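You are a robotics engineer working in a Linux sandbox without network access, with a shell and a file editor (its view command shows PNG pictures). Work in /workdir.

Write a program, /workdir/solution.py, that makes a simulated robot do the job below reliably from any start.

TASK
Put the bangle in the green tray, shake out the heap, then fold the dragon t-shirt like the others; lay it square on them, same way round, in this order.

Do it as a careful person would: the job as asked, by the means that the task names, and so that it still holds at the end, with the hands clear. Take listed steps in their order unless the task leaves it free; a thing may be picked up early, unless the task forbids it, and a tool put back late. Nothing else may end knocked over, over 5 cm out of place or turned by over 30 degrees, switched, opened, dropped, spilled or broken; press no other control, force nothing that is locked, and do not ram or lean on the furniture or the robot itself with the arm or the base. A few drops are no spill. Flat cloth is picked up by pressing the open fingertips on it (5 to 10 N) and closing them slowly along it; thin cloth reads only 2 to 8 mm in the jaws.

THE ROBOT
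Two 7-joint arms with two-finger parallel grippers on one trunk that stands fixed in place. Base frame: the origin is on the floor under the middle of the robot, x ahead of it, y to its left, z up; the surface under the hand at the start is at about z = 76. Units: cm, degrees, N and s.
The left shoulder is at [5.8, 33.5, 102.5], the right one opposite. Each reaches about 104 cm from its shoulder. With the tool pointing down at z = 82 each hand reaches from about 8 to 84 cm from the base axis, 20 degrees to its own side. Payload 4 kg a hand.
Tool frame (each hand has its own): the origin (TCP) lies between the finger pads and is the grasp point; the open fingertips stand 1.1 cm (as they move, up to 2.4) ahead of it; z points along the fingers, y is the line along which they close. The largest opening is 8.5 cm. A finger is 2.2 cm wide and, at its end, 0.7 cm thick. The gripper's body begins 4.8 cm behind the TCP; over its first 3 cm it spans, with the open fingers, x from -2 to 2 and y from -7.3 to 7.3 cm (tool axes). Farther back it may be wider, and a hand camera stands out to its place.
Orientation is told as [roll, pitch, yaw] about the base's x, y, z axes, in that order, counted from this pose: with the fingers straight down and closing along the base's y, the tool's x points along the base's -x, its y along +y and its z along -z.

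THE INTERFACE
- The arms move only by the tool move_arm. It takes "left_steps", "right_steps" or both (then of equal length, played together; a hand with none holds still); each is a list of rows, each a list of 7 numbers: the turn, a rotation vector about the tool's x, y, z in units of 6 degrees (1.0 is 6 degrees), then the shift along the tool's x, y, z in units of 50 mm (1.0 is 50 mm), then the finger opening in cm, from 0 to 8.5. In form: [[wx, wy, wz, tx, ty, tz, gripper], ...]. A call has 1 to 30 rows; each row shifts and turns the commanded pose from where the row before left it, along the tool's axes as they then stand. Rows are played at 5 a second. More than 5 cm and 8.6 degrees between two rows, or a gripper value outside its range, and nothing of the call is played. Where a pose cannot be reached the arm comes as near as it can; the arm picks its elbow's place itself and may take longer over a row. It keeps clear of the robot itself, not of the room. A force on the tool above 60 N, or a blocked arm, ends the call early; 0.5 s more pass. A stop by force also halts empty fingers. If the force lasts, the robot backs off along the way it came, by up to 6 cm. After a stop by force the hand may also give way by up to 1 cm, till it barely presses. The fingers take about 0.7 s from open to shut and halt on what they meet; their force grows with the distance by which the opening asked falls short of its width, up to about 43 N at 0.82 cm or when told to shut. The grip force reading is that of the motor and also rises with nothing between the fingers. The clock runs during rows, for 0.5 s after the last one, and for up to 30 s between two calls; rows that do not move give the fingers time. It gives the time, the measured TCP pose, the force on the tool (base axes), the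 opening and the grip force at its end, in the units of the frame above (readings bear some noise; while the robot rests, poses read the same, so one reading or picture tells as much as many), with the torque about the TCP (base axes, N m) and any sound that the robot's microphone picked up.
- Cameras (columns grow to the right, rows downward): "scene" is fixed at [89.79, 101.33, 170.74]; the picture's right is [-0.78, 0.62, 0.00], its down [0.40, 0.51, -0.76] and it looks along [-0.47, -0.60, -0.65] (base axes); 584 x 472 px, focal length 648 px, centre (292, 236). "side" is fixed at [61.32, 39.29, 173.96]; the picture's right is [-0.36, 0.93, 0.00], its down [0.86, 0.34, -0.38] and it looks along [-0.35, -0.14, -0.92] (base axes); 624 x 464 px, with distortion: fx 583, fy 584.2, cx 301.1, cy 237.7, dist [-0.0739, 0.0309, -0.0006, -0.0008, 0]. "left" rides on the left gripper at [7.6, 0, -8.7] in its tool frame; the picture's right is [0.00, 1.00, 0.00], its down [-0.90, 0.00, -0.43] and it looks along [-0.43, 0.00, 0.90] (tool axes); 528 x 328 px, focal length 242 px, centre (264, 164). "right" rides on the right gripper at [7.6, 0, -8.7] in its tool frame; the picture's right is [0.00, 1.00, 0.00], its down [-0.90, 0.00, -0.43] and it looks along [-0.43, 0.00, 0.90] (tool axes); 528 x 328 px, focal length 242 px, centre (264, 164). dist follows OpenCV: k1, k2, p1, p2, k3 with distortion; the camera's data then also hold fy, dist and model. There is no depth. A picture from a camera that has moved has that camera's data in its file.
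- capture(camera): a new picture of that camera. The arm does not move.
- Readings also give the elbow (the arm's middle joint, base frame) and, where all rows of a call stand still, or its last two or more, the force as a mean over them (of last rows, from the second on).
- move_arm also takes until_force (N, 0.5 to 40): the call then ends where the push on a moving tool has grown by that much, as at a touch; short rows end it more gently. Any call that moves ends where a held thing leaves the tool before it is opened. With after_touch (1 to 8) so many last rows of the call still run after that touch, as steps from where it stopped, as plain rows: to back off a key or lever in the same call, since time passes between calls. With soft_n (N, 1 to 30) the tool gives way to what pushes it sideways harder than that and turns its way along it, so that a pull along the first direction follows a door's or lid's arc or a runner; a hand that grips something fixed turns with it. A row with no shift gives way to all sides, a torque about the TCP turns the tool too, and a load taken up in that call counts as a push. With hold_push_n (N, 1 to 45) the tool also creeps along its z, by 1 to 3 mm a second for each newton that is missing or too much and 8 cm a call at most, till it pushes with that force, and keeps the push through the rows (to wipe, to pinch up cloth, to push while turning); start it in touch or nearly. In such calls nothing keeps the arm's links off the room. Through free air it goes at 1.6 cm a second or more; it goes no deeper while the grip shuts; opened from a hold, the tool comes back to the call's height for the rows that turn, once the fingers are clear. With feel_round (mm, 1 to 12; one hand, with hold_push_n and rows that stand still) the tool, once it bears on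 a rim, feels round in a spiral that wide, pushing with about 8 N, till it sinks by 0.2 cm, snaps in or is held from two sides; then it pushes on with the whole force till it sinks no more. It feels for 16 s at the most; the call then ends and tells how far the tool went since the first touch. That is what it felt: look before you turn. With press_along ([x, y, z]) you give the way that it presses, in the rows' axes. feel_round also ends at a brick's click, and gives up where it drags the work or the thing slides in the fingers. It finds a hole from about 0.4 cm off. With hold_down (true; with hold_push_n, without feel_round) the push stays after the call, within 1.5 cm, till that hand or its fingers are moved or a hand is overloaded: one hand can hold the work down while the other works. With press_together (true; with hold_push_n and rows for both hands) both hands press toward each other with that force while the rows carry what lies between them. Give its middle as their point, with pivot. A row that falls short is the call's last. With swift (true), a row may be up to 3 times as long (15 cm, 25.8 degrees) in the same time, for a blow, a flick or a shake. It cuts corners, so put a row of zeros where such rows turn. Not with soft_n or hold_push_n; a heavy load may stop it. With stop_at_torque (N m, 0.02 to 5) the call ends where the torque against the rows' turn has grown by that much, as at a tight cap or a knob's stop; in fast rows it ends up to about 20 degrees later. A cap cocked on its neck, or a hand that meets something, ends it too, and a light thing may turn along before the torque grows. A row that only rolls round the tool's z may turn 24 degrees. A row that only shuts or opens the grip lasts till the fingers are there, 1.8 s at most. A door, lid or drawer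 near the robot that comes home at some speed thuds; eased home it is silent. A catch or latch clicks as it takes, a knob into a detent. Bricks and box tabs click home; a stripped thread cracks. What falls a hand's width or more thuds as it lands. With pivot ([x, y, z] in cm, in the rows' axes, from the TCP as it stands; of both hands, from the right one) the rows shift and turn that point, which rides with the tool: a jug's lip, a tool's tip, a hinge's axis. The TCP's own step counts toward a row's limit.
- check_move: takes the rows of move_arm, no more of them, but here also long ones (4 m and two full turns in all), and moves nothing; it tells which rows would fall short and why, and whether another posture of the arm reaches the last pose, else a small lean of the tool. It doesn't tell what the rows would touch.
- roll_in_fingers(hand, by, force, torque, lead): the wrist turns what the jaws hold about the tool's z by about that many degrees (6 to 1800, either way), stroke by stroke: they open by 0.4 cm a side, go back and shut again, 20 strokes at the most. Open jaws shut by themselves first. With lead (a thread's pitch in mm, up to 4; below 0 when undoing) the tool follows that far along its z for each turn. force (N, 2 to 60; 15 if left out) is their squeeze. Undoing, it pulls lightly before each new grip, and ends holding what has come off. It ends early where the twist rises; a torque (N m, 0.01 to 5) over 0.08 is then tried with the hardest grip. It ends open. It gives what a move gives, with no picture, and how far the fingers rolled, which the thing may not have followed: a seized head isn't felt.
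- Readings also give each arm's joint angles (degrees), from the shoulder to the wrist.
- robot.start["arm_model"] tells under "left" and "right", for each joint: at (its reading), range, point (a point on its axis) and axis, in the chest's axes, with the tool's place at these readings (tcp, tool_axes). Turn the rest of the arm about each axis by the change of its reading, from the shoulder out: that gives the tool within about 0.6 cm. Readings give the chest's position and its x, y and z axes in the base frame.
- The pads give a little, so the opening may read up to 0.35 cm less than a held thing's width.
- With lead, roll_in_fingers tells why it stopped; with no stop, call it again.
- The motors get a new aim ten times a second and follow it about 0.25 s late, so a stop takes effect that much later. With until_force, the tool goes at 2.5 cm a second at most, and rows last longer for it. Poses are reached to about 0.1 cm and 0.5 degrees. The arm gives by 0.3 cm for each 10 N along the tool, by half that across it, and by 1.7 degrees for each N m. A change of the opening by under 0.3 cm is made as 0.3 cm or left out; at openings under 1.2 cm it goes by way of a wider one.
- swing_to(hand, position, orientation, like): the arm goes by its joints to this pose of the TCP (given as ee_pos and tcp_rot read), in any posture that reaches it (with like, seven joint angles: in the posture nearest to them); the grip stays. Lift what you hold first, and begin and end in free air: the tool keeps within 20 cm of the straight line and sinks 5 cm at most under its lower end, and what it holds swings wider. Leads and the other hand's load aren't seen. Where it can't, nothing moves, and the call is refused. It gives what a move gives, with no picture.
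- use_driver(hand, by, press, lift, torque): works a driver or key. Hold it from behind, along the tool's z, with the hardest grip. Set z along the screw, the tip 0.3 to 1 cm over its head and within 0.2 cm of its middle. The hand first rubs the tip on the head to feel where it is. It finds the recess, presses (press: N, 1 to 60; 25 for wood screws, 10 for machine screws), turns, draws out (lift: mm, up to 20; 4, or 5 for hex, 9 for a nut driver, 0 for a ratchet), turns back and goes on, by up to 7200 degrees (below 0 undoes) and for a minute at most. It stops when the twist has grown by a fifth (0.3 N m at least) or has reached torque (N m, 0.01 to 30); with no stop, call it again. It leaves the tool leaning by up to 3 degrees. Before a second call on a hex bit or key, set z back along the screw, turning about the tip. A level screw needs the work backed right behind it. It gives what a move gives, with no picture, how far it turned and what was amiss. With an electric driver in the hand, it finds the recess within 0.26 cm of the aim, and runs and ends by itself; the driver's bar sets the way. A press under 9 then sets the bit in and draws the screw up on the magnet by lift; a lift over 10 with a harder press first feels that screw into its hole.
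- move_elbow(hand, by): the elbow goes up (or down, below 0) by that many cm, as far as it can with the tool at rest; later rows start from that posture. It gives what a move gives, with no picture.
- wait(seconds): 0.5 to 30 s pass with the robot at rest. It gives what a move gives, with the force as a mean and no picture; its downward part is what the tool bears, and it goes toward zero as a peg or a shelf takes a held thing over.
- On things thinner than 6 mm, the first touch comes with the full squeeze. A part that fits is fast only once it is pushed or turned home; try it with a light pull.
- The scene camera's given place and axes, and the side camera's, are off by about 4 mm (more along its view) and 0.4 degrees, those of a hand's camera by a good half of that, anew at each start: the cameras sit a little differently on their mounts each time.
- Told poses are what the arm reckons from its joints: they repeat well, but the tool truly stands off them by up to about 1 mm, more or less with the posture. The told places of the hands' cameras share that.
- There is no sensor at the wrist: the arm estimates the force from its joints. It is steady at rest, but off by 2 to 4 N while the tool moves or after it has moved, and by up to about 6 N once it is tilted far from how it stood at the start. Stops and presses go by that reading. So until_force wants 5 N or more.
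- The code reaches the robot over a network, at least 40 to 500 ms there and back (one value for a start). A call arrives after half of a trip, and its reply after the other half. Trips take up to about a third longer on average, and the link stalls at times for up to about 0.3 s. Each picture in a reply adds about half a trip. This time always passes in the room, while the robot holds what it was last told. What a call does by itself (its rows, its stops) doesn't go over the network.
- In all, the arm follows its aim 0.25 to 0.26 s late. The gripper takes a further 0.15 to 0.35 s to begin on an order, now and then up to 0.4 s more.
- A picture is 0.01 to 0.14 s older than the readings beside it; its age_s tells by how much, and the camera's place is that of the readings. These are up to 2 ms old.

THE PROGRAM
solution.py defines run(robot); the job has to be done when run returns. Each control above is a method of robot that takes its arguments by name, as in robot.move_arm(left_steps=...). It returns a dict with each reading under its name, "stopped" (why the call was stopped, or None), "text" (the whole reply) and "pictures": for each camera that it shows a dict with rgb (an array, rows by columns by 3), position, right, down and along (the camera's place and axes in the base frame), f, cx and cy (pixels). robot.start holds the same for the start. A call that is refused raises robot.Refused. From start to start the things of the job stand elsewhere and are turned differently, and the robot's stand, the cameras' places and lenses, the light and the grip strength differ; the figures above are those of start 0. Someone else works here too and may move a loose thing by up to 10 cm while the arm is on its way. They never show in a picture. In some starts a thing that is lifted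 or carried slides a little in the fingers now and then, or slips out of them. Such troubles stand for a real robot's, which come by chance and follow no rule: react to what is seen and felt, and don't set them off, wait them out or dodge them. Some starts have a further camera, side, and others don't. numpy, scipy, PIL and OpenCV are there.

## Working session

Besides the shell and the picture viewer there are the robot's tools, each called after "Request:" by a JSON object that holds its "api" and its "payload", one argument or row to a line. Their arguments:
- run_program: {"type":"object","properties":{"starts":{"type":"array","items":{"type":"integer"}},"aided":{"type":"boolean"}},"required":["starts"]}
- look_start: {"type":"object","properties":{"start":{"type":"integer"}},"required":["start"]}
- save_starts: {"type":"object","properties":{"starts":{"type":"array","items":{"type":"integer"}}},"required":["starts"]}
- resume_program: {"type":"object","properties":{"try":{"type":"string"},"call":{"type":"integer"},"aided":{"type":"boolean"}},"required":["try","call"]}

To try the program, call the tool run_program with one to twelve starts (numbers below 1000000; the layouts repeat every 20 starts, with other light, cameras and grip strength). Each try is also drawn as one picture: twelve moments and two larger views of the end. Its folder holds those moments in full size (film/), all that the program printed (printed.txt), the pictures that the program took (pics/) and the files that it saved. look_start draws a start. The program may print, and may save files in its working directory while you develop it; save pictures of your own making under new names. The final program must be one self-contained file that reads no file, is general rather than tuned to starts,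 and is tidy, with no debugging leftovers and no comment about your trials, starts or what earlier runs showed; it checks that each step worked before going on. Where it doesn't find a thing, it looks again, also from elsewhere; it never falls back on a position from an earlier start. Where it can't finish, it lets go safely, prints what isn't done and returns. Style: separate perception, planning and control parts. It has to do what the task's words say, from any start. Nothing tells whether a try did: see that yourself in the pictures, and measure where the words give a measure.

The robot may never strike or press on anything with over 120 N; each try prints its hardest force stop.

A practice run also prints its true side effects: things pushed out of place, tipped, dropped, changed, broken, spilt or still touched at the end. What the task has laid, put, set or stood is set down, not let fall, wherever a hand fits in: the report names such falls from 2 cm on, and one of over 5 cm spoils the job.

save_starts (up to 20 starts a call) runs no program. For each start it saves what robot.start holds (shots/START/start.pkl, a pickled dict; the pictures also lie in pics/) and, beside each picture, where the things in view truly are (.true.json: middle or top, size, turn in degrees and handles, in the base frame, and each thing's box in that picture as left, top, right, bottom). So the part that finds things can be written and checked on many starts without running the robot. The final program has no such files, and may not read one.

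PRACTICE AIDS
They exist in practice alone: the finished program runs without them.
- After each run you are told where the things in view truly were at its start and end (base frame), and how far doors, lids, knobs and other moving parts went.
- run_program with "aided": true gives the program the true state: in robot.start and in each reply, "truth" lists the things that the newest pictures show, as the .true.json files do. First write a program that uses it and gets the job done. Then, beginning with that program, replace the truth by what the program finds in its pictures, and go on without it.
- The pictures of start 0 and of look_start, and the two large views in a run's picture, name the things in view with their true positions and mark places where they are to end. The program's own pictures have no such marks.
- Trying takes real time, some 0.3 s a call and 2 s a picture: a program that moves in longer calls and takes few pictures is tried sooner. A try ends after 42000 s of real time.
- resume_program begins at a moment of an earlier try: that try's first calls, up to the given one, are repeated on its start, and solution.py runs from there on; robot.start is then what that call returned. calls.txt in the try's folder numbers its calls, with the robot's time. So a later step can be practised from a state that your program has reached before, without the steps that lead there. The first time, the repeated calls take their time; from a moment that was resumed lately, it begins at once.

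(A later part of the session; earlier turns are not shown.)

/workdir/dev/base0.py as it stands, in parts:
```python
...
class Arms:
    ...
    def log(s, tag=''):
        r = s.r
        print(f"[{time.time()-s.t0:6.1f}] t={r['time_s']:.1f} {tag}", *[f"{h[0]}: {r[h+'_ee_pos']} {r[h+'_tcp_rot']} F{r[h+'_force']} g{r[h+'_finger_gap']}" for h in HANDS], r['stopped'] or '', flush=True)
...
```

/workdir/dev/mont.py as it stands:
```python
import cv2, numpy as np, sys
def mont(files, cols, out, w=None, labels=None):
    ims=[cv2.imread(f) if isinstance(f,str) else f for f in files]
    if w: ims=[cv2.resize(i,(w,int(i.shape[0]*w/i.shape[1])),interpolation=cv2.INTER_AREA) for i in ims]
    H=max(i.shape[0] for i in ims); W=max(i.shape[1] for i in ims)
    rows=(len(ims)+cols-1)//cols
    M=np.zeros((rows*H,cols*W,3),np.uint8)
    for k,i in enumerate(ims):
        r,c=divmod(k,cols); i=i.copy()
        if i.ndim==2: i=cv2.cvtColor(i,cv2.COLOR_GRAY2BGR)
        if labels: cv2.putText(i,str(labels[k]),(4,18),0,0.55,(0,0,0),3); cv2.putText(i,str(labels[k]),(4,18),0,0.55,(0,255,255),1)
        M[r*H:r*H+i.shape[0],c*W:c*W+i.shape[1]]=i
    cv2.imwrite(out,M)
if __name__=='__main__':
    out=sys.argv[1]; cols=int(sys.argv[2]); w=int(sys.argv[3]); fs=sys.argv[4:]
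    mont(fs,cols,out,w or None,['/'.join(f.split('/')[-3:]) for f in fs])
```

Request:
{"api": "run_program", "payload": {
  "starts": [1,2,6,7,8,12,13,18],
  "aided": true
}}

```text
start 1: the program ran to its end; ended at 30 s after 28 calls; force stops 0; side effects: none; picture: runs/003_start1/film.png
truly, at the start (base frame, cm): bangle middle [39.7, 31.4, 77.1], turned -147.0 degrees; bangle tray top [42.3, 47.5, 76.5], turned -78.0 degrees; dragon t-shirt middle [44.7, -1.3, 80.3], its own corners (two of the hem, then the upper outer ends) [[51.8, -10.5, 76.2], [49.4, -4.5, 76.1], [54.8, 7.0, 77.1], [52.4, -1.7, 76.1]], the middle of its top edge [42.1, 5.9, 78.3], 13% lying open; green tray middle [42.3, 47.5, 77.2], turned -78.0 degrees
truly, at the end (base frame, cm): bangle middle [42.2, 47.4, 77.6], turned -147.0 degrees; bangle tray top [42.3, 47.5, 76.5], turned -78.0 degrees; dragon t-shirt middle [44.7, -1.3, 80.3], its own corners (two of the hem, then the upper outer ends) [[51.8, -10.5, 76.2], [49.4, -4.5, 76.1], [54.8, 7.0, 77.1], [52.4, -1.7, 76.1]], the middle of its top edge [42.1, 5.9, 78.3], 13% lying open; green tray middle [42.3, 47.5, 77.2], turned -78.0 degrees
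0.5, -2.1, 126.3, 2.0, 23.1, 1.4]
[  29.6] t=23.4  l: [39.74, 34.81, 78.93] [-0.2, 0.2, -179.9] F[-0.9, -0.6, -0.9] g0.77 r: [50.2, -32.79, 122.81] [0.1, -1.1, -179.8] F[-0.3, -1.1, -1.0] g8.52 
[  30.2] cap left [{'name': 'dragon t-shirt', 'centre': [44.7, -1.3, 80.3], 'corners': [[55.0, 8.1, 76.6], [41.6, 11.5, 78.2], [38.4, -12.1, 84.2], [51.7, -14.5, 76.8]], 'top_z': 90.1, 'own_corners': [[51.8, -10.5, 76.2], [49.4, -4.5, 76.1], [54.8, 7.0, 77.1], [52.4, -1.7, 76.1]], 'lies_open': 0.13, 'neck': [42.1, 5.9, 78.3]}]
[-4.2, 30.4, -1.4, 126.3, 2.4, 23.0, 0.7]
[  32.0] t=24.4  l: [39.73, 34.86, 82.34] [0.2, 0.0, 179.6] F[0.5, 0.3, -0.9] g0.77 r: [50.21, -32.79, 122.8] [0.1, -1.1, -179.8] F[-0.5, -1.2, -0.9] g8.52 
[  33.0] cap left [{'name': 'dragon t-shirt', 'centre': [44.7, -1.3, 80.3], 'corners': [[55.0, 8.1, 76.6], [41.6, 11.5, 78.2], [38.4, -12.1, 84.2], [51.7, -14.5, 76.8]], 'top_z': 90.1, 'own_corners': [[51.8, -10.5, 76.2], [49.4, -4.5, 76.1], [54.8, 7.0, 77.1], [52.4, -1.7, 76.1]], 'lies_open': 0.13, 'neck': [42.1, 5.9, 78.3]}]
[-5.4, 25.5, -2.5, 124.5, 1.8, 30.1, 2.0]
[  37.8] t=26.2  l: [42.26, 50.87, 82.18] [-0.1, 0.0, -179.8] F[1.1, -0.6, -1.5] g0.77 r: [50.2, -32.8, 122.81] [0.1, -1.1, -179.8] F[-0.7, -0.8, -0.6] g8.52 
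[  38.5] cap left [{'name': 'dragon t-shirt', 'centre': [44.7, -1.3, 80.3], 'corners': [[55.0, 8.1, 76.6], [41.6, 11.5, 78.2], [38.4, -12.1, 84.2], [51.7, -14.5, 76.8]], 'top_z': 90.1, 'own_corners': [[51.8, -10.5, 76.2], [49.4, -4.5, 76.1], [54.8, 7.0, 77.1], [52.4, -1.7, 76.1]], 'lies_open': 0.13, 'neck': [42.1, 5.9, 78.3]}]
[-28.4, 31.3, -2.7, 112.5, 2.5, 36.2, 23.9]
[  41.7] t=27.5  l: [42.21, 50.85, 79.42] [-0.2, 0.1, -179.8] F[0.6, 0.3, -1.6] g0.77 r: [50.21, -32.79, 122.8] [0.1, -1.1, -179.8] F[-0.4, -0.9, -0.6] g8.52 
[  44.0] t=28.6  l: [42.23, 50.81, 79.43] [0.1, 0.0, -179.9] F[-1.2, 0.1, -2.6] g1.84 r: [50.2, -32.8, 122.81] [0.1, -1.1, -179.8] F[-0.5, -0.9, -0.5] g8.52 
[  46.4] t=30.3  l: [42.25, 50.86, 92.06] [0.1, 0.1, -179.8] F[-1.1, -0.9, -0.2] g1.84 r: [50.21, -32.79, 122.8] [0.1, -1.1, -179.8] F[-0.1, -1.9, -0.4] g8.52 
[  47.4] cap left [{'name': 'dragon t-shirt', 'centre': [44.7, -1.3, 80.3], 'corners': [[55.0, 8.1, 76.6], [41.6, 11.5, 78.2], [38.4, -12.1, 84.2], [51.7, -14.5, 76.8]], 'top_z': 90.1, 'own_corners': [[51.8, -10.5, 76.2], [49.4, -4.5, 76.1], [54.8, 7.0, 77.1], [52.4, -1.7, 76.1]], 'lies_open': 0.13, 'neck': [42.1, 5.9, 78.3]}]
[-29.1, 21.2, -3.5, 105.3, 1.4, 53.4, 24.8]
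wall 1798713620.2730162

start 2: the program ran to its end; ended at 41 s after 28 calls; force stops 0; side effects: none; picture: runs/003_start2/film.png
truly, at the start (base frame, cm): bangle middle [48.6, 28.5, 77.1], turned 141.0 degrees; bangle tray top [52.2, 44.7, 76.5], turned -118.0 degrees; dragon t-shirt middle [53.8, 0.7, 80.3], its own corners (two of the hem, then the upper outer ends) [[43.0, -3.5, 76.2], [49.4, -2.9, 76.1], [58.9, -11.4, 77.1], [51.2, -6.6, 76.1]], the middle of its top edge [61.5, 1.1, 78.3], 13% lying open; green tray middle [52.2, 44.7, 77.2], turned -118.0 degrees
truly, at the end (base frame, cm): bangle middle [52.3, 44.7, 77.6], turned 142.0 degrees; bangle tray top [52.2, 44.7, 76.5], turned -118.0 degrees; dragon t-shirt middle [53.8, 0.7, 80.3], its own corners (two of the hem, then the upper outer ends) [[43.0, -3.5, 76.2], [49.4, -2.9, 76.1], [58.9, -11.4, 77.1], [51.2, -6.6, 76.1]], the middle of its top edge [61.5, 1.1, 78.3], 13% lying open; green tray middle [52.2, 44.7, 77.2], turned -118.0 degrees
[11.3, 37.4, 14.7, 110.2, -16.1, 34.2, 13.7]
[  45.4] t=30.6  l: [48.63, 32.0, 78.78] [0.1, 0.2, -179.9] F[-0.8, 1.1, 1.7] g0.71 r: [50.08, -32.79, 122.77] [-0.2, -1.0, 179.8] F[-0.3, 0.2, -0.5] g8.53 
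[  46.6] cap left [{'name': 'dragon t-shirt', 'centre': [53.8, 0.7, 80.3], 'corners': [[67.0, 0.0, 78.2], [45.3, 9.8, 84.2], [39.2, -2.3, 76.8], [59.9, -11.9, 76.6]], 'top_z': 90.1, 'own_corners': [[43.0, -3.5, 76.2], [49.4, -2.9, 76.1], [58.9, -11.4, 77.1], [51.2, -6.6, 76.1]], 'lies_open': 0.13, 'neck': [61.5, 1.1, 78.3]}]
[11.3, 37.4, 14.7, 110.2, -16.0, 34.2, 13.7]
[  49.1] t=32.3  l: [48.53, 31.81, 82.35] [0.0, 0.2, -179.9] F[0.2, 1.1, -0.3] g0.71 r: [50.09, -32.78, 122.76] [-0.2, -1.0, 179.8] F[-0.2, 0.2, -0.5] g8.53 
[  50.3] cap left [{'name': 'dragon t-shirt', 'centre': [53.8, 0.7, 80.3], 'corners': [[67.0, 0.0, 78.2], [45.3, 9.8, 84.2], [39.2, -2.3, 76.8], [59.9, -11.9, 76.6]], 'top_z': 90.1, 'own_corners': [[43.0, -3.5, 76.2], [49.4, -2.9, 76.1], [58.9, -11.4, 77.1], [51.2, -6.6, 76.1]], 'lies_open': 0.13, 'neck': [61.5, 1.1, 78.3]}]
[12.9, 33.2, 16.4, 109.0, -14.1, 39.6, 11.8]
[  53.7] t=34.8  l: [52.32, 48.0, 82.23] [0.0, -0.3, 180.0] F[0.9, 1.0, -0.5] g0.71 r: [50.07, -32.79, 122.78] [-0.2, -0.9, 179.8] F[-0.4, 0.4, -0.4] g8.53 
[  55.1] cap left [{'name': 'dragon t-shirt', 'centre': [53.8, 0.7, 80.3], 'corners': [[67.0, 0.0, 78.2], [45.3, 9.8, 84.2], [39.2, -2.3, 76.8], [59.9, -11.9, 76.6]], 'top_z': 90.1, 'own_corners': [[43.0, -3.5, 76.2], [49.4, -2.9, 76.1], [58.9, -11.4, 77.1], [51.2, -6.6, 76.1]], 'lies_open': 0.13, 'neck': [61.5, 1.1, 78.3]}]
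[-8.5, 39.3, 15.0, 96.0, -12.9, 46.7, 29.2]
[  58.0] t=36.7  l: [52.18, 48.14, 79.44] [-0.2, 0.0, 179.5] F[0.3, 0.8, -0.8] g0.71 r: [50.08, -32.78, 122.77] [-0.2, -1.0, 179.8] F[-0.4, 0.4, -0.5] g8.53 
[  60.0] t=38.2  l: [52.17, 48.14, 79.46] [-0.2, 0.0, 179.5] F[0.3, 0.8, -0.5] g1.8 r: [50.08, -32.79, 122.77] [-0.2, -1.0, 179.8] F[-0.4, 0.4, -0.5] g8.53 
[  62.6] t=40.2  l: [52.18, 48.09, 92.06] [-0.2, 0.2, -180.0] F[0.6, -0.5, 0.2] g1.8 r: [50.11, -32.77, 122.76] [-0.2, -1.0, 179.8] F[-0.2, 0.1, -0.6] g8.53 
[  64.1] cap left [{'name': 'dragon t-shirt', 'centre': [53.8, 0.7, 80.3], 'corners': [[67.0, 0.0, 78.2], [45.3, 9.8, 84.2], [39.2, -2.3, 76.8], [59.9, -11.9, 76.6]], 'top_z': 90.1, 'own_corners': [[43.0, -3.5, 76.2], [49.4, -2.9, 76.1], [58.9, -11.4, 77.1], [51.2, -6.6, 76.1]], 'lies_open': 0.13, 'neck': [61.5, 1.1, 78.3]}]
[-6.5, 30.8, 18.0, 90.3, -10.3, 60.4, 27.2]
wall 1798713607.7899773

start 6: the program ran to its end; ended at 38 s after 28 calls; force stops 0; side effects: none; picture: runs/003_start6/film.png
truly, at the start (base frame, cm): bangle middle [43.0, 24.1, 77.1], turned -15.0 degrees; bangle tray top [34.7, 47.1, 76.5], turned -113.0 degrees; dragon t-shirt middle [44.6, -0.1, 80.1], its own corners (two of the hem, then the upper outer ends) [[43.5, 14.1, 76.2], [46.3, 0.5, 76.1], [34.3, 4.9, 76.3], [49.2, 9.3, 76.1]], the middle of its top edge [49.1, -13.4, 76.9], 13% lying open; green tray middle [34.7, 47.1, 77.2], turned -113.0 degrees
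truly, at the end (base frame, cm): bangle middle [34.7, 47.2, 77.6], turned -15.0 degrees; bangle tray top [34.7, 47.1, 76.5], turned -113.0 degrees; dragon t-shirt middle [44.6, -0.1, 80.1], its own corners (two of the hem, then the upper outer ends) [[43.5, 14.1, 76.2], [46.3, 0.5, 76.1], [34.3, 4.9, 76.3], [49.2, 9.3, 76.1]], the middle of its top edge [49.1, -13.4, 76.9], 13% lying open; green tray middle [34.7, 47.1, 77.2], turned -113.0 degrees
]}]
[10.1, 33.2, 2.5, 119.6, -3.1, 27.4, -5.1]
[  41.4] t=28.4  l: [43.0, 27.46, 78.82] [0.1, 0.0, 179.9] F[-0.1, 0.4, 3.0] g0.59 r: [50.16, -32.87, 122.88] [0.2, -1.2, 179.8] F[-2.3, 0.0, 0.1] g8.51 
[  42.3] cap left [{'name': 'dragon t-shirt', 'centre': [44.6, -0.1, 80.1], 'corners': [[55.8, 4.0, 76.7], [43.2, 14.3, 77.2], [34.1, -4.1, 81.3], [49.9, -13.2, 76.2]], 'top_z': 90.1, 'own_corners': [[43.5, 14.1, 76.2], [46.3, 0.5, 76.1], [34.3, 4.9, 76.3], [49.2, 9.3, 76.1]], 'lies_open': 0.13, 'neck': [49.1, -13.4, 76.9]}]
[10.1, 33.1, 2.5, 119.7, -3.1, 27.3, -5.1]
[  44.6] t=29.9  l: [42.92, 27.37, 82.3] [0.1, 0.0, 179.9] F[-0.9, 1.6, -1.1] g0.59 r: [50.16, -32.87, 122.88] [0.2, -1.2, 179.8] F[-2.1, -0.2, -0.1] g8.51 
[  45.4] cap left [{'name': 'dragon t-shirt', 'centre': [44.6, -0.1, 80.1], 'corners': [[55.8, 4.0, 76.7], [43.2, 14.3, 77.2], [34.1, -4.1, 81.3], [49.9, -13.2, 76.2]], 'top_z': 90.1, 'own_corners': [[43.5, 14.1, 76.2], [46.3, 0.5, 76.1], [34.3, 4.9, 76.3], [49.2, 9.3, 76.1]], 'lies_open': 0.13, 'neck': [49.1, -13.4, 76.9]}]
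[10.6, 28.3, 2.9, 118.3, -2.6, 33.4, -5.7]
[  50.8] t=32.7  l: [34.65, 50.41, 82.3] [-0.1, -0.1, -179.8] F[-1.8, -0.1, 0.2] g0.59 r: [50.16, -32.87, 122.88] [0.2, -1.2, 179.8] F[-2.2, -0.2, -0.3] g8.51 
[  52.2] cap left [{'name': 'dragon t-shirt', 'centre': [44.6, -0.1, 80.1], 'corners': [[55.8, 4.0, 76.7], [43.2, 14.3, 77.2], [34.1, -4.1, 81.3], [49.9, -13.2, 76.2]], 'top_z': 90.1, 'own_corners': [[43.5, 14.1, 76.2], [46.3, 0.5, 76.1], [34.3, 4.9, 76.3], [49.2, 9.3, 76.1]], 'lies_open': 0.13, 'neck': [49.1, -13.4, 76.9]}]
[-30.3, 25.2, 1.5, 125.0, -1.0, 29.8, 32.3]
[  55.4] t=34.3  l: [34.69, 50.42, 79.37] [-0.2, -0.1, -179.8] F[-2.5, 1.4, 0.6] g0.59 r: [50.16, -32.87, 122.88] [0.2, -1.2, 179.8] F[-1.8, -0.2, -0.2] g8.51 
[  57.6] t=35.6  l: [34.67, 50.41, 79.37] [-0.1, -0.1, -179.8] F[-2.4, 1.5, 1.0] g1.82 r: [50.16, -32.87, 122.88] [0.2, -1.2, 179.8] F[-1.8, -0.1, -0.3] g8.51 
[  59.3] t=37.5  l: [34.69, 50.44, 92.08] [0.2, 0.1, 179.7] F[-3.0, 0.2, -0.7] g1.82 r: [50.16, -32.87, 122.88] [0.2, -1.2, 179.8] F[-1.8, -0.2, -0.2] g8.51 
[  59.9] cap left [{'name': 'dragon t-shirt', 'centre': [44.6, -0.1, 80.1], 'corners': [[55.8, 4.0, 76.7], [43.2, 14.3, 77.2], [34.1, -4.1, 81.3], [49.9, -13.2, 76.2]], 'top_z': 90.1, 'own_corners': [[43.5, 14.1, 76.2], [46.3, 0.5, 76.1], [34.3, 4.9, 76.3], [49.2, 9.3, 76.1]], 'lies_open': 0.13, 'neck': [49.1, -13.4, 76.9]}]
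[-30.6, 13.2, 1.4, 117.2, -0.7, 49.5, 32.7]
wall 1798713603.54774

start 7: the program ran to its end; ended at 36 s after 28 calls; force stops 0; side effects: none; picture: runs/003_start7/film.png
truly, at the start (base frame, cm): bangle middle [53.5, 35.2, 77.1], turned 133.0 degrees; bangle tray top [55.8, 50.3, 76.5], turned -114.0 degrees; dragon t-shirt middle [60.1, 8.6, 80.3], its own corners (two of the hem, then the upper outer ends) [[69.6, 2.0, 76.2], [65.6, 7.0, 76.1], [67.3, 19.6, 77.1], [67.6, 10.6, 76.1]], the middle of its top edge [55.4, 14.7, 78.3], 13% lying open; green tray middle [55.8, 50.3, 77.2], turned -114.0 degrees
truly, at the end (base frame, cm): bangle middle [55.8, 50.5, 77.6], turned 135.0 degrees; bangle tray top [55.8, 50.3, 76.5], turned -114.0 degrees; dragon t-shirt middle [60.1, 8.6, 80.3], its own corners (two of the hem, then the upper outer ends) [[69.6, 2.0, 76.2], [65.6, 7.0, 76.1], [67.3, 19.6, 77.1], [67.6, 10.6, 76.1]], the middle of its top edge [55.4, 14.7, 78.3], 13% lying open; green tray middle [55.8, 50.3, 77.2], turned -114.0 degrees; folded orange t-shirt middle [54.7, -35.0, 78.9], turned 2.0 degrees
[55.4, 14.7, 78.3]}]
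[-3.3, 41.5, 5.4, 99.2, -5.3, 39.6, 11.4]
[  39.0] t=26.2  l: [53.45, 38.58, 78.74] [-0.2, -0.1, 179.9] F[0.3, -0.2, -0.4] g0.64 r: [50.14, -32.91, 122.89] [0.2, -0.9, -180.0] F[0.8, 0.4, 2.7] g8.53 
[  39.6] cap left [{'name': 'dragon t-shirt', 'centre': [60.1, 8.6, 80.3], 'corners': [[70.8, -1.8, 76.8], [67.1, 20.7, 76.6], [53.3, 19.9, 78.2], [57.3, -3.5, 84.2]], 'top_z': 90.1, 'own_corners': [[69.6, 2.0, 76.2], [65.6, 7.0, 76.1], [67.3, 19.6, 77.1], [67.6, 10.6, 76.1]], 'lies_open': 0.13, 'neck': [55.4, 14.7, 78.3]}]
[-3.3, 41.5, 5.3, 99.3, -5.3, 39.6, 11.4]
[  42.9] t=28.1  l: [53.5, 38.44, 82.33] [0.2, -0.1, 179.9] F[2.3, 0.3, 0.0] g0.64 r: [50.14, -32.91, 122.89] [0.2, -0.9, -180.0] F[0.5, 0.0, 2.0] g8.53 
[  43.8] cap left [{'name': 'dragon t-shirt', 'centre': [60.1, 8.6, 80.3], 'corners': [[70.8, -1.8, 76.8], [67.1, 20.7, 76.6], [53.3, 19.9, 78.2], [57.3, -3.5, 84.2]], 'top_z': 90.1, 'own_corners': [[69.6, 2.0, 76.2], [65.6, 7.0, 76.1], [67.3, 19.6, 77.1], [67.6, 10.6, 76.1]], 'lies_open': 0.13, 'neck': [55.4, 14.7, 78.3]}]
[-3.3, 37.8, 5.4, 97.8, -5.0, 44.7, 11.3]
[  47.0] t=30.0  l: [55.82, 53.75, 82.29] [-0.1, 0.0, 179.9] F[0.0, -1.0, -0.3] g0.64 r: [50.14, -32.91, 122.9] [0.2, -0.9, -180.0] F[0.6, -0.1, 1.9] g8.53 
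[  47.8] cap left [{'name': 'dragon t-shirt', 'centre': [60.1, 8.6, 80.3], 'corners': [[70.8, -1.8, 76.8], [67.1, 20.7, 76.6], [53.3, 19.9, 78.2], [57.3, -3.5, 84.2]], 'top_z': 90.1, 'own_corners': [[69.6, 2.0, 76.2], [65.6, 7.0, 76.1], [67.3, 19.6, 77.1], [67.6, 10.6, 76.1]], 'lies_open': 0.13, 'neck': [55.4, 14.7, 78.3]}]
[-19.9, 44.0, 4.9, 84.3, -4.3, 51.8, 26.1]
[  51.2] t=32.1  l: [55.81, 53.72, 79.48] [-0.2, 0.1, 179.9] F[0.0, -2.2, -0.9] g0.64 r: [50.14, -32.91, 122.89] [0.2, -0.9, -180.0] F[0.3, -0.6, 1.5] g8.53 
[  52.7] t=33.3  l: [55.81, 53.73, 79.49] [-0.2, 0.1, -179.6] F[-0.6, -2.1, -0.3] g1.81 r: [50.14, -32.91, 122.89] [0.2, -0.9, -180.0] F[0.4, -0.6, 1.5] g8.53 
[  55.4] t=35.6  l: [55.78, 53.62, 91.88] [0.2, 0.1, 179.9] F[-0.1, 1.6, -0.1] g1.81 r: [50.14, -32.91, 122.9] [0.2, -0.9, -180.0] F[0.1, 0.5, 2.5] g8.53 
[  56.1] cap left [{'name': 'dragon t-shirt', 'centre': [60.1, 8.6, 80.3], 'corners': [[70.8, -1.8, 76.8], [67.1, 20.7, 76.6], [53.3, 19.9, 78.2], [57.3, -3.5, 84.2]], 'top_z': 90.1, 'own_corners': [[69.6, 2.0, 76.2], [65.6, 7.0, 76.1], [67.3, 19.6, 77.1], [67.6, 10.6, 76.1]], 'lies_open': 0.13, 'neck': [55.4, 14.7, 78.3]}]
[-19.9, 37.0, 5.0, 78.0, -3.6, 65.1, 25.5]
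wall 1798713599.5423

start 8: the program ran to its end; ended at 32 s after 28 calls; force stops 0; side effects: none; picture: runs/003_start8/film.png
truly, at the start (base frame, cm): bangle middle [58.9, 44.7, 77.1], turned -161.0 degrees; bangle tray top [55.6, 68.0, 76.5], turned -99.0 degrees; dragon t-shirt middle [58.7, 15.4, 80.3], its own corners (two of the hem, then the upper outer ends) [[49.0, 9.0, 76.2], [55.2, 10.9, 76.1], [66.2, 4.6, 77.1], [57.7, 7.8, 76.1]], the middle of its top edge [66.1, 17.5, 78.3], 13% lying open; green tray middle [55.6, 68.0, 77.2], turned -99.0 degrees
truly, at the end (base frame, cm): bangle middle [55.7, 68.1, 77.6], turned -165.0 degrees; bangle tray top [55.6, 68.0, 76.5], turned -99.0 degrees; dragon t-shirt middle [58.7, 15.4, 80.3], its own corners (two of the hem, then the upper outer ends) [[49.0, 9.0, 76.2], [55.2, 10.9, 76.1], [66.2, 4.6, 77.1], [57.7, 7.8, 76.1]], the middle of its top edge [66.1, 17.5, 78.3], 13% lying open; green tray middle [55.6, 68.0, 77.2], turned -99.0 degrees; folded orange t-shirt middle [54.7, -29.0, 78.9], turned 3.0 degrees
1, 17.5, 78.3]}]
[-18.6, 48.4, -4.4, 83.2, 4.7, 48.5, 12.9]
[  37.8] t=24.1  l: [58.83, 48.23, 78.77] [-0.2, 0.1, 179.7] F[-1.0, -0.5, 0.7] g0.67 r: [50.02, -32.81, 122.77] [-0.2, -0.8, 179.7] F[2.5, 0.5, -2.1] g8.51 
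[  38.5] cap left [{'name': 'dragon t-shirt', 'centre': [58.7, 15.4, 80.3], 'corners': [[71.7, 17.5, 78.2], [48.5, 22.5, 84.2], [45.0, 9.4, 76.8], [67.3, 4.4, 76.6]], 'top_z': 90.1, 'own_corners': [[49.0, 9.0, 76.2], [55.2, 10.9, 76.1], [66.2, 4.6, 77.1], [57.7, 7.8, 76.1]], 'lies_open': 0.13, 'neck': [66.1, 17.5, 78.3]}]
[-18.6, 48.4, -4.4, 83.1, 4.7, 48.5, 12.9]
[  40.2] t=25.1  l: [58.88, 47.98, 82.38] [0.3, -0.1, -179.7] F[0.4, -0.5, 0.6] g0.67 r: [50.02, -32.81, 122.76] [-0.2, -0.8, 179.7] F[2.4, 0.5, -2.1] g8.51 
[  41.0] cap left [{'name': 'dragon t-shirt', 'centre': [58.7, 15.4, 80.3], 'corners': [[71.7, 17.5, 78.2], [48.5, 22.5, 84.2], [45.0, 9.4, 76.8], [67.3, 4.4, 76.6]], 'top_z': 90.1, 'own_corners': [[49.0, 9.0, 76.2], [55.2, 10.9, 76.1], [66.2, 4.6, 77.1], [57.7, 7.8, 76.1]], 'lies_open': 0.13, 'neck': [66.1, 17.5, 78.3]}]
[-18.8, 45.4, -4.8, 81.4, 3.9, 53.5, 12.8]
[  45.2] t=27.4  l: [55.64, 71.34, 82.29] [-0.3, 0.1, -180.0] F[1.0, 0.4, 0.5] g0.59 r: [50.01, -32.82, 122.77] [-0.3, -0.8, 179.7] F[2.5, 0.5, -2.1] g8.51 
[  45.9] cap left [{'name': 'dragon t-shirt', 'centre': [58.7, 15.4, 80.3], 'corners': [[71.7, 17.5, 78.2], [48.5, 22.5, 84.2], [45.0, 9.4, 76.8], [67.3, 4.4, 76.6]], 'top_z': 90.1, 'own_corners': [[49.0, 9.0, 76.2], [55.2, 10.9, 76.1], [66.2, 4.6, 77.1], [57.7, 7.8, 76.1]], 'lies_open': 0.13, 'neck': [66.1, 17.5, 78.3]}]
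[-39.8, 54.7, -4.8, 61.2, 4.5, 64.0, 35.1]
[  48.8] t=28.6  l: [55.68, 71.38, 79.62] [0.0, -0.2, -179.9] F[-1.4, -0.1, 5.4] g0.59 r: [50.01, -32.82, 122.76] [-0.2, -0.8, 179.7] F[2.5, 1.0, -2.3] g8.51 
[  50.4] t=29.8  l: [55.65, 71.41, 79.45] [0.0, -0.2, -179.9] F[0.3, 1.6, 0.4] g1.79 r: [50.01, -32.82, 122.77] [-0.2, -0.8, 179.7] F[2.4, 0.9, -2.3] g8.51 
[  53.5] t=32.1  l: [55.57, 71.34, 91.94] [-0.1, -0.1, 179.6] F[-0.3, 0.5, -0.5] g1.79 r: [50.01, -32.81, 122.77] [-0.2, -0.8, 179.7] F[2.4, 0.9, -2.4] g8.51 
[  54.4] cap left [{'name': 'dragon t-shirt', 'centre': [58.7, 15.4, 80.3], 'corners': [[71.7, 17.5, 78.2], [48.5, 22.5, 84.2], [45.0, 9.4, 76.8], [67.3, 4.4, 76.6]], 'top_z': 90.1, 'own_corners': [[49.0, 9.0, 76.2], [55.2, 10.9, 76.1], [66.2, 4.6, 77.1], [57.7, 7.8, 76.1]], 'lies_open': 0.13, 'neck': [66.1, 17.5, 78.3]}]
[-39.8, 49.8, -4.9, 53.0, 3.9, 77.4, 36.1]
wall 1798713597.0249884

start 12: the program ran to its end; ended at 38 s after 28 calls; force stops 0; side effects: none; picture: runs/003_start12/film.png
truly, at the start (base frame, cm): bangle middle [55.9, 40.8, 77.1], turned -77.0 degrees; bangle tray top [54.0, 60.3, 76.5], turned -76.0 degrees; dragon t-shirt middle [59.7, 15.2, 80.1], its own corners (two of the hem, then the upper outer ends) [[70.4, 24.6, 76.2], [61.2, 14.3, 76.1], [57.5, 26.5, 76.3], [70.0, 17.1, 76.1]], the middle of its top edge [51.7, 3.7, 76.9], 13% lying open; folded orange t-shirt middle [54.8, -30.3, 78.9], turned 1.0 degrees
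truly, at the end (base frame, cm): bangle middle [54.0, 60.4, 77.6], turned -77.0 degrees; bangle tray top [54.0, 60.3, 76.5], turned -76.0 degrees; dragon t-shirt middle [59.7, 15.2, 80.1], its own corners (two of the hem, then the upper outer ends) [[70.4, 24.6, 76.2], [61.2, 14.3, 76.1], [57.5, 26.5, 76.3], [70.0, 17.1, 76.1]], the middle of its top edge [51.7, 3.7, 76.9], 13% lying open; green tray middle [54.0, 60.3, 77.2], turned -76.0 degrees; folded orange t-shirt middle [54.8, -30.3, 78.9], turned 1.0 degrees
8.7, 48.1, -27.0, 91.4, 27.4, 47.2, -9.2]
[  41.5] t=28.4  l: [55.92, 44.17, 78.72] [-0.1, 0.3, 179.5] F[0.1, 0.8, 0.6] g0.67 r: [50.21, -32.76, 122.77] [-0.3, -1.0, 179.9] F[-1.0, 1.0, -1.0] g8.51 
[  42.4] cap left [{'name': 'dragon t-shirt', 'centre': [59.7, 15.2, 80.1], 'corners': [[68.9, 7.6, 77.1], [70.5, 25.0, 77.2], [51.2, 22.7, 79.1], [52.3, 3.2, 76.2]], 'top_z': 90.1, 'own_corners': [[70.4, 24.6, 76.2], [61.2, 14.3, 76.1], [57.5, 26.5, 76.3], [70.0, 17.1, 76.1]], 'lies_open': 0.13, 'neck': [51.7, 3.7, 76.9]}]
[-28.8, 48.0, -27.0, 91.6, 27.6, 46.8, -9.1]
[  44.6] t=29.8  l: [55.91, 44.18, 82.32] [0.3, 0.0, -180.0] F[0.4, 1.0, 0.1] g0.63 r: [50.21, -32.75, 122.76] [-0.3, -1.0, 179.9] F[0.0, 0.6, -1.0] g8.51 
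[  45.7] cap left [{'name': 'dragon t-shirt', 'centre': [59.7, 15.2, 80.1], 'corners': [[68.9, 7.6, 77.1], [70.5, 25.0, 77.2], [51.2, 22.7, 79.1], [52.3, 3.2, 76.2]], 'top_z': 90.1, 'own_corners': [[70.4, 24.6, 76.2], [61.2, 14.3, 76.1], [57.5, 26.5, 76.3], [70.0, 17.1, 76.1]], 'lies_open': 0.13, 'neck': [51.7, 3.7, 76.9]}]
[-30.5, 45.3, -29.8, 89.6, 26.2, 52.2, -8.3]
[  49.8] t=32.2  l: [53.88, 63.56, 82.39] [-0.2, -0.1, -180.0] F[-0.5, 0.2, -0.7] g0.63 r: [50.21, -32.76, 122.77] [-0.3, -1.0, 179.9] F[-0.1, 0.7, -0.8] g8.51 
[  50.8] cap left [{'name': 'dragon t-shirt', 'centre': [59.7, 15.2, 80.1], 'corners': [[68.9, 7.6, 77.1], [70.5, 25.0, 77.2], [51.2, 22.7, 79.1], [52.3, 3.2, 76.2]], 'top_z': 90.1, 'own_corners': [[70.4, 24.6, 76.2], [61.2, 14.3, 76.1], [57.5, 26.5, 76.3], [70.0, 17.1, 76.1]], 'lies_open': 0.13, 'neck': [51.7, 3.7, 76.9]}]
[-48.0, 51.3, -30.1, 76.4, 27.4, 59.5, 13.3]
[  53.9] t=33.9  l: [54.02, 63.72, 79.29] [0.0, 0.1, -180.0] F[-0.4, -0.1, -0.2] g0.63 r: [50.2, -32.76, 122.77] [-0.3, -1.0, 179.9] F[-0.2, 0.5, -0.7] g8.51 
[  55.7] t=35.3  l: [54.01, 63.71, 79.38] [0.0, 0.1, -179.9] F[0.0, -0.2, 0.1] g1.81 r: [50.21, -32.76, 122.77] [-0.3, -1.0, 179.9] F[-0.2, 0.6, -0.8] g8.51 
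[  59.0] t=37.8  l: [53.99, 63.59, 91.87] [0.0, 0.1, -179.9] F[-0.1, 1.7, -0.4] g1.81 r: [50.21, -32.76, 122.77] [-0.3, -1.0, 179.9] F[-0.2, 0.8, -0.3] g8.51 
[  59.7] cap left [{'name': 'dragon t-shirt', 'centre': [59.7, 15.2, 80.1], 'corners': [[68.9, 7.6, 77.1], [70.5, 25.0, 77.2], [51.2, 22.7, 79.1], [52.3, 3.2, 76.2]], 'top_z': 90.1, 'own_corners': [[70.4, 24.6, 76.2], [61.2, 14.3, 76.1], [57.5, 26.5, 76.3], [70.0, 17.1, 76.1]], 'lies_open': 0.13, 'neck': [51.7, 3.7, 76.9]}]
[-48.7, 45.2, -32.7, 69.4, 23.8, 71.8, 16.5]
wall 1798713603.0832179

start 13: the program ran to its end; ended at 38 s after 28 calls; force stops 0; side effects: none; picture: runs/003_start13/film.png
truly, at the start (base frame, cm): bangle middle [52.5, 37.5, 77.1], turned -148.0 degrees; bangle tray top [54.4, 57.7, 76.5], turned -90.0 degrees; dragon t-shirt middle [61.3, 9.5, 80.3], its own corners (two of the hem, then the upper outer ends) [[71.4, 15.1, 76.2], [65.1, 13.7, 76.1], [54.5, 20.7, 77.1], [62.8, 17.0, 76.1]], the middle of its top edge [53.7, 7.9, 78.3], 13% lying open; green tray middle [54.4, 57.7, 77.2], turned -90.0 degrees
truly, at the end (base frame, cm): bangle middle [53.8, 29.9, 77.1], turned -148.0 degrees; bangle tray top [54.4, 57.7, 76.5], turned -90.0 degrees; dragon t-shirt middle [61.3, 9.5, 80.3], its own corners (two of the hem, then the upper outer ends) [[71.4, 15.1, 76.2], [65.1, 13.7, 76.1], [54.5, 20.7, 77.1], [62.8, 17.0, 76.1]], the middle of its top edge [53.7, 7.9, 78.3], 13% lying open; green tray middle [54.4, 57.7, 77.2], turned -90.0 degrees; folded orange t-shirt middle [54.8, -35.3, 78.9], turned 1.0 degrees
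eck': [53.7, 7.9, 78.3]}]
[-9.6, 40.9, 0.2, 100.6, -0.5, 38.6, 10.0]
[  34.5] t=28.0  l: [52.51, 40.81, 78.78] [0.2, 0.0, -179.9] F[-0.8, 3.2, 0.1] g0.0 r: [50.28, -32.79, 122.77] [-0.1, -1.1, -179.8] F[-0.2, 0.9, 0.2] g8.5 
[  35.6] cap left [{'name': 'dragon t-shirt', 'centre': [61.3, 9.5, 80.3], 'corners': [[75.4, 14.5, 76.8], [53.5, 21.1, 76.6], [48.1, 8.3, 78.2], [70.9, 1.7, 84.2]], 'top_z': 90.1, 'own_corners': [[71.4, 15.1, 76.2], [65.1, 13.7, 76.1], [54.5, 20.7, 77.1], [62.8, 17.0, 76.1]], 'lies_open': 0.13, 'neck': [53.7, 7.9, 78.3]}]
[-9.7, 40.9, 0.2, 100.5, -0.5, 38.7, 10.1]
[  40.2] t=30.1  l: [52.52, 40.81, 82.26] [0.2, 0.0, -179.9] F[-0.2, 3.1, 0.0] g0.0 r: [50.28, -32.79, 122.77] [-0.1, -1.1, -179.8] F[-0.3, 0.8, 0.0] g8.5 
[  41.5] cap left [{'name': 'dragon t-shirt', 'centre': [61.3, 9.5, 80.3], 'corners': [[75.4, 14.5, 76.8], [53.5, 21.1, 76.6], [48.1, 8.3, 78.2], [70.9, 1.7, 84.2]], 'top_z': 90.1, 'own_corners': [[71.4, 15.1, 76.2], [65.1, 13.7, 76.1], [54.5, 20.7, 77.1], [62.8, 17.0, 76.1]], 'lies_open': 0.13, 'neck': [53.7, 7.9, 78.3]}]
[-9.7, 37.3, 0.2, 99.1, -0.4, 43.7, 10.0]
[  45.9] t=32.5  l: [54.46, 61.01, 82.29] [0.3, -0.1, 180.0] F[1.7, -0.7, 0.9] g0.0 r: [50.28, -32.79, 122.78] [-0.1, -1.1, -179.8] F[-1.1, 0.3, 0.0] g8.5 
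[  46.8] cap left [{'name': 'dragon t-shirt', 'centre': [61.3, 9.5, 80.3], 'corners': [[75.4, 14.5, 76.8], [53.5, 21.1, 76.6], [48.1, 8.3, 78.2], [70.9, 1.7, 84.2]], 'top_z': 90.1, 'own_corners': [[71.4, 15.1, 76.2], [65.1, 13.7, 76.1], [54.5, 20.7, 77.1], [62.8, 17.0, 76.1]], 'lies_open': 0.13, 'neck': [53.7, 7.9, 78.3]}]
[-30.5, 46.4, -0.4, 79.0, 0.2, 54.8, 30.1]
[  50.4] t=34.1  l: [54.4, 61.06, 79.43] [-0.3, 0.1, 180.0] F[1.7, 0.7, -0.6] g0.0 r: [50.28, -32.79, 122.78] [-0.1, -1.1, -179.8] F[-1.1, 0.3, 0.2] g8.5 
[  53.3] t=35.4  l: [54.38, 61.05, 79.42] [-0.3, 0.1, 180.0] F[1.6, 0.5, -0.6] g1.78 r: [50.28, -32.79, 122.77] [-0.1, -1.1, -179.8] F[-1.2, 0.4, 0.2] g8.5 
[  57.7] t=37.3  l: [54.44, 61.0, 92.05] [-0.3, 0.1, 180.0] F[1.7, 0.8, -0.2] g1.78 r: [50.29, -32.79, 122.77] [-0.1, -1.1, -179.8] F[-1.4, 0.0, 0.7] g8.5 
[  58.6] cap left [{'name': 'dragon t-shirt', 'centre': [61.3, 9.5, 80.3], 'corners': [[75.4, 14.5, 76.8], [53.5, 21.1, 76.6], [48.1, 8.3, 78.2], [70.9, 1.7, 84.2]], 'top_z': 90.1, 'own_corners': [[71.4, 15.1, 76.2], [65.1, 13.7, 76.1], [54.5, 20.7, 77.1], [62.8, 17.0, 76.1]], 'lies_open': 0.13, 'neck': [53.7, 7.9, 78.3]}]
[-30.2, 39.5, -0.2, 72.9, 0.3, 67.4, 29.9]
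wall 1798713631.6623752

start 18: the program ran to its end; ended at 40 s after 28 calls; force stops 0; side effects: none; picture: runs/003_start18/film.png
truly, at the start (base frame, cm): bangle middle [58.4, 25.7, 77.1], turned 75.0 degrees; bangle tray top [50.1, 43.4, 76.5], turned -77.0 degrees; dragon t-shirt middle [59.0, -5.9, 80.3], its own corners (two of the hem, then the upper outer ends) [[59.7, -17.5, 76.2], [61.1, -11.2, 76.1], [72.0, -4.7, 77.1], [65.2, -10.6, 76.1]], the middle of its top edge [60.9, 1.5, 78.3], 13% lying open; green tray middle [50.1, 43.4, 77.2], turned -77.0 degrees
truly, at the end (base frame, cm): bangle middle [50.0, 43.6, 77.6], turned 75.0 degrees; bangle tray top [50.1, 43.4, 76.5], turned -77.0 degrees; dragon t-shirt middle [59.0, -5.9, 80.3], its own corners (two of the hem, then the upper outer ends) [[59.7, -17.5, 76.2], [61.1, -11.2, 76.1], [72.0, -4.7, 77.1], [65.2, -10.6, 76.1]], the middle of its top edge [60.9, 1.5, 78.3], 13% lying open; green tray middle [50.1, 43.4, 77.2], turned -77.0 degrees
.7, 19.8, 89.5, -19.6, 47.2, 11.6]
[  45.1] t=30.3  l: [58.36, 29.08, 78.77] [0.0, 0.1, 179.9] F[-1.2, 1.0, 1.4] g0.61 r: [50.11, -32.81, 122.87] [0.0, -1.1, 180.0] F[-0.9, 2.1, -0.2] g8.53 
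[  46.1] cap left [{'name': 'dragon t-shirt', 'centre': [59.0, -5.9, 80.3], 'corners': [[72.8, -3.9, 76.6], [63.6, 6.4, 78.2], [47.8, -11.3, 84.2], [57.4, -20.8, 76.8]], 'top_z': 90.1, 'own_corners': [[59.7, -17.5, 76.2], [61.1, -11.2, 76.1], [72.0, -4.7, 77.1], [65.2, -10.6, 76.1]], 'lies_open': 0.13, 'neck': [60.9, 1.5, 78.3]}]
[16.0, 46.6, 19.8, 89.6, -19.6, 47.1, 11.6]
[  49.0] t=31.9  l: [58.44, 29.06, 82.31] [0.1, -0.2, 179.9] F[-1.1, 1.2, 0.3] g0.61 r: [50.12, -32.81, 122.86] [0.0, -1.1, 180.0] F[-1.1, 2.1, 0.1] g8.53 
[  50.0] cap left [{'name': 'dragon t-shirt', 'centre': [59.0, -5.9, 80.3], 'corners': [[72.8, -3.9, 76.6], [63.6, 6.4, 78.2], [47.8, -11.3, 84.2], [57.4, -20.8, 76.8]], 'top_z': 90.1, 'own_corners': [[59.7, -17.5, 76.2], [61.1, -11.2, 76.1], [72.0, -4.7, 77.1], [65.2, -10.6, 76.1]], 'lies_open': 0.13, 'neck': [60.9, 1.5, 78.3]}]
[16.3, 43.6, 20.7, 87.7, -18.1, 52.1, 10.5]
[  54.4] t=34.6  l: [50.06, 46.72, 82.39] [0.2, 0.1, -179.8] F[-2.1, -0.5, 0.5] g0.61 r: [50.12, -32.81, 122.86] [-0.1, -1.1, 180.0] F[-1.2, 2.5, 0.5] g8.53 
[  55.8] cap left [{'name': 'dragon t-shirt', 'centre': [59.0, -5.9, 80.3], 'corners': [[72.8, -3.9, 76.6], [63.6, 6.4, 78.2], [47.8, -11.3, 84.2], [57.4, -20.8, 76.8]], 'top_z': 90.1, 'own_corners': [[59.7, -17.5, 76.2], [61.1, -11.2, 76.1], [72.0, -4.7, 77.1], [65.2, -10.6, 76.1]], 'lies_open': 0.13, 'neck': [60.9, 1.5, 78.3]}]
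[-4.2, 37.0, 20.3, 101.8, -17.7, 44.4, 33.3]
[  58.9] t=36.4  l: [50.13, 46.79, 79.3] [0.2, 0.0, -179.8] F[-1.0, -0.1, 0.1] g0.61 r: [50.12, -32.78, 122.87] [0.0, -1.1, 180.0] F[-1.2, 2.6, 0.4] g8.53 
[  60.8] t=37.9  l: [50.1, 46.82, 79.32] [-0.2, -0.1, 179.9] F[-1.0, 0.4, 0.2] g1.8 r: [50.12, -32.78, 122.87] [0.0, -1.1, 180.0] F[-1.2, 2.5, 0.5] g8.53 
[  63.1] t=39.9  l: [50.05, 46.67, 92.0] [-0.2, 0.0, 179.9] F[-0.7, -0.5, -0.5] g1.8 r: [50.13, -32.77, 122.87] [0.0, -1.1, 180.0] F[-1.5, 3.5, 0.2] g8.53 
[  64.7] cap left [{'name': 'dragon t-shirt', 'centre': [59.0, -5.9, 80.3], 'corners': [[72.8, -3.9, 76.6], [63.6, 6.4, 78.2], [47.8, -11.3, 84.2], [57.4, -20.8, 76.8]], 'top_z': 90.1, 'own_corners': [[59.7, -17.5, 76.2], [61.1, -11.2, 76.1], [72.0, -4.7, 77.1], [65.2, -10.6, 76.1]], 'lies_open': 0.13, 'neck': [60.9, 1.5, 78.3]}]
[-1.1, 28.6, 24.0, 95.3, -12.9, 58.9, 29.3]
wall 1798713607.297732
```

```bash
cd /workdir; for d in runs/003*; do echo $d $(grep wall $d/printed.txt | cut -c12-17); done; ls runs/003_start1 runs/003_start1/pics | tr '\n' ' '; for s in 7 6; do python3 dev/mont.py tmp/a$s.png 3 0 $(ls runs/003_start$s/pics/*.png | grep -v 000_ | head -9); done; grep '^\[-\?[0-9.]*,' runs/003_start7/printed.txt | head -9
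```

```text
runs/003_start1 3572.8 3620.2
runs/003_start12 3543.3 3603.0
runs/003_start13 3573.0 3631.6
runs/003_start18 3542.6 3607.2
runs/003_start2 3543.6 3607.7
runs/003_start6 3543.6 3603.5
runs/003_start7 3543.4 3599.5
runs/003_start8 3542.6 3597.0
runs/003_start1: calls.txt film film.png pics printed.txt solution.py truth.json  runs/003_start1/pics: 000_left.json 000_left.png 000_right.json 000_right.png 000_scene.json 000_scene.png 000_side.json 000_side.png 003_left.json 003_left.png 004_right.json 004_right.png 006_left.json 006_left.png 007_right.json 007_right.png 009_left.json 009_left.png 012_left.json 012_left.png 013_right.json 013_right.png 015_right.json 015_right.png 019_left.json 019_left.png 021_left.json 021_left.png 023_left.json 023_left.png 026_left.json 026_left.png 028_left.json 028_left.png 033_left.json 033_left.png [-21.4, 29.5, 14.8, 20.9, -10.6, 114.0, 2.7]
[7.8, 30.3, 33.0, 20.6, -23.6, 115.4, 5.9]
[16.9, 29.9, 7.5, 20.1, -5.0, 114.2, 1.4]
[18.4, 22.9, 36.6, 46.5, -14.2, 114.7, 9.9]
[15.9, 29.0, 7.0, 8.3, -6.0, 112.8, 0.4]
[-16.5, 21.9, 17.2, 45.7, -7.2, 114.1, 4.7]
[45.0, 30.0, 22.2, 20.0, -16.0, 114.8, 3.8]
[40.8, 31.1, 20.4, 2.8, -19.7, 116.3, 0.3]
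[-2.5, 29.5, 6.8, 91.5, -3.7, 59.2, 10.4]
```

View /workdir/tmp/a7.png

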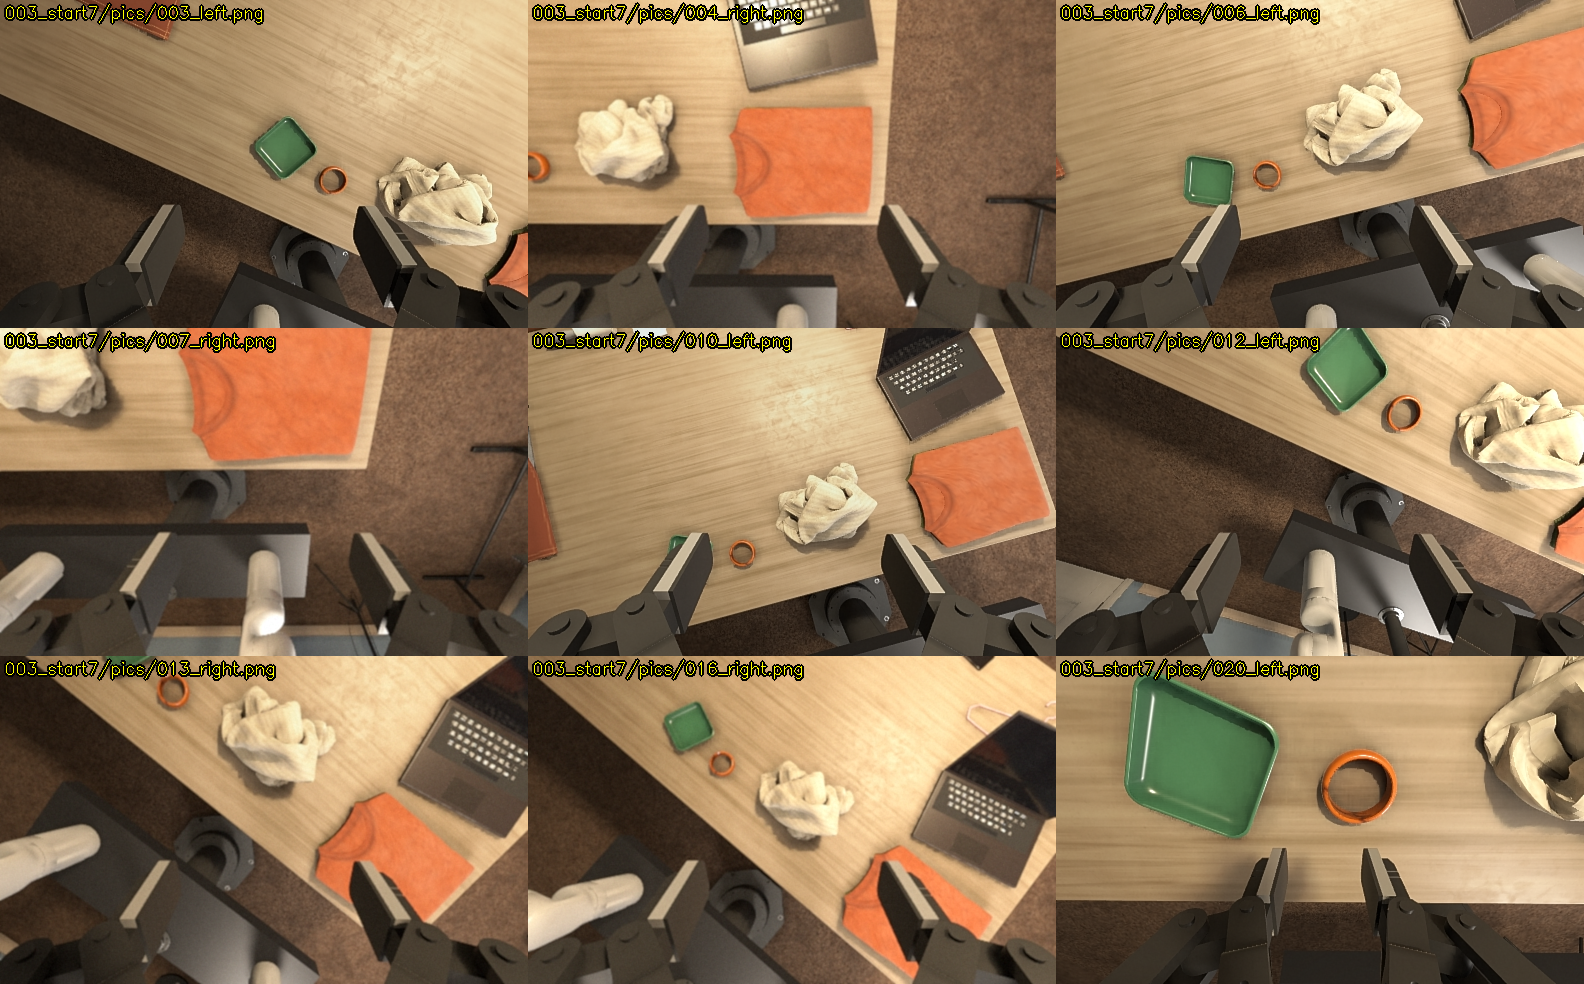

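```bash
cd /workdir; cat > dev/chroma.py <<'E'
import cv2,numpy as np,sys,glob
sys.path.insert(0,'dev'); from mont import mont
out=[]
for f in sys.argv[1:]:
    im=cv2.imread(f); x=cv2.GaussianBlur(im.astype(np.float32),(0,0),0.8)+1
    L=np.log(x); c1=L[...,2]-L[...,0]; c2=L[...,2]-L[...,1]
    out.append(im)
    for c,s in((c1,.25),(c2,.1)):
        m=np.median(c[x.mean(2)>110])
        out.append(cv2.applyColorMap(np.clip((c-m)/s*128+128,0,255).astype(np.uint8),cv2.COLORMAP_JET))
mont(out,3,'tmp/a.png')
E
python3 dev/chroma.py runs/003_start7/pics/{010_left,016_right}.png $(ls runs/003_start6/pics/*left.png | sed -n 4p) $(ls runs/003_start8/pics/*right.png | sed -n 5p)
```

```text
(no output)
```

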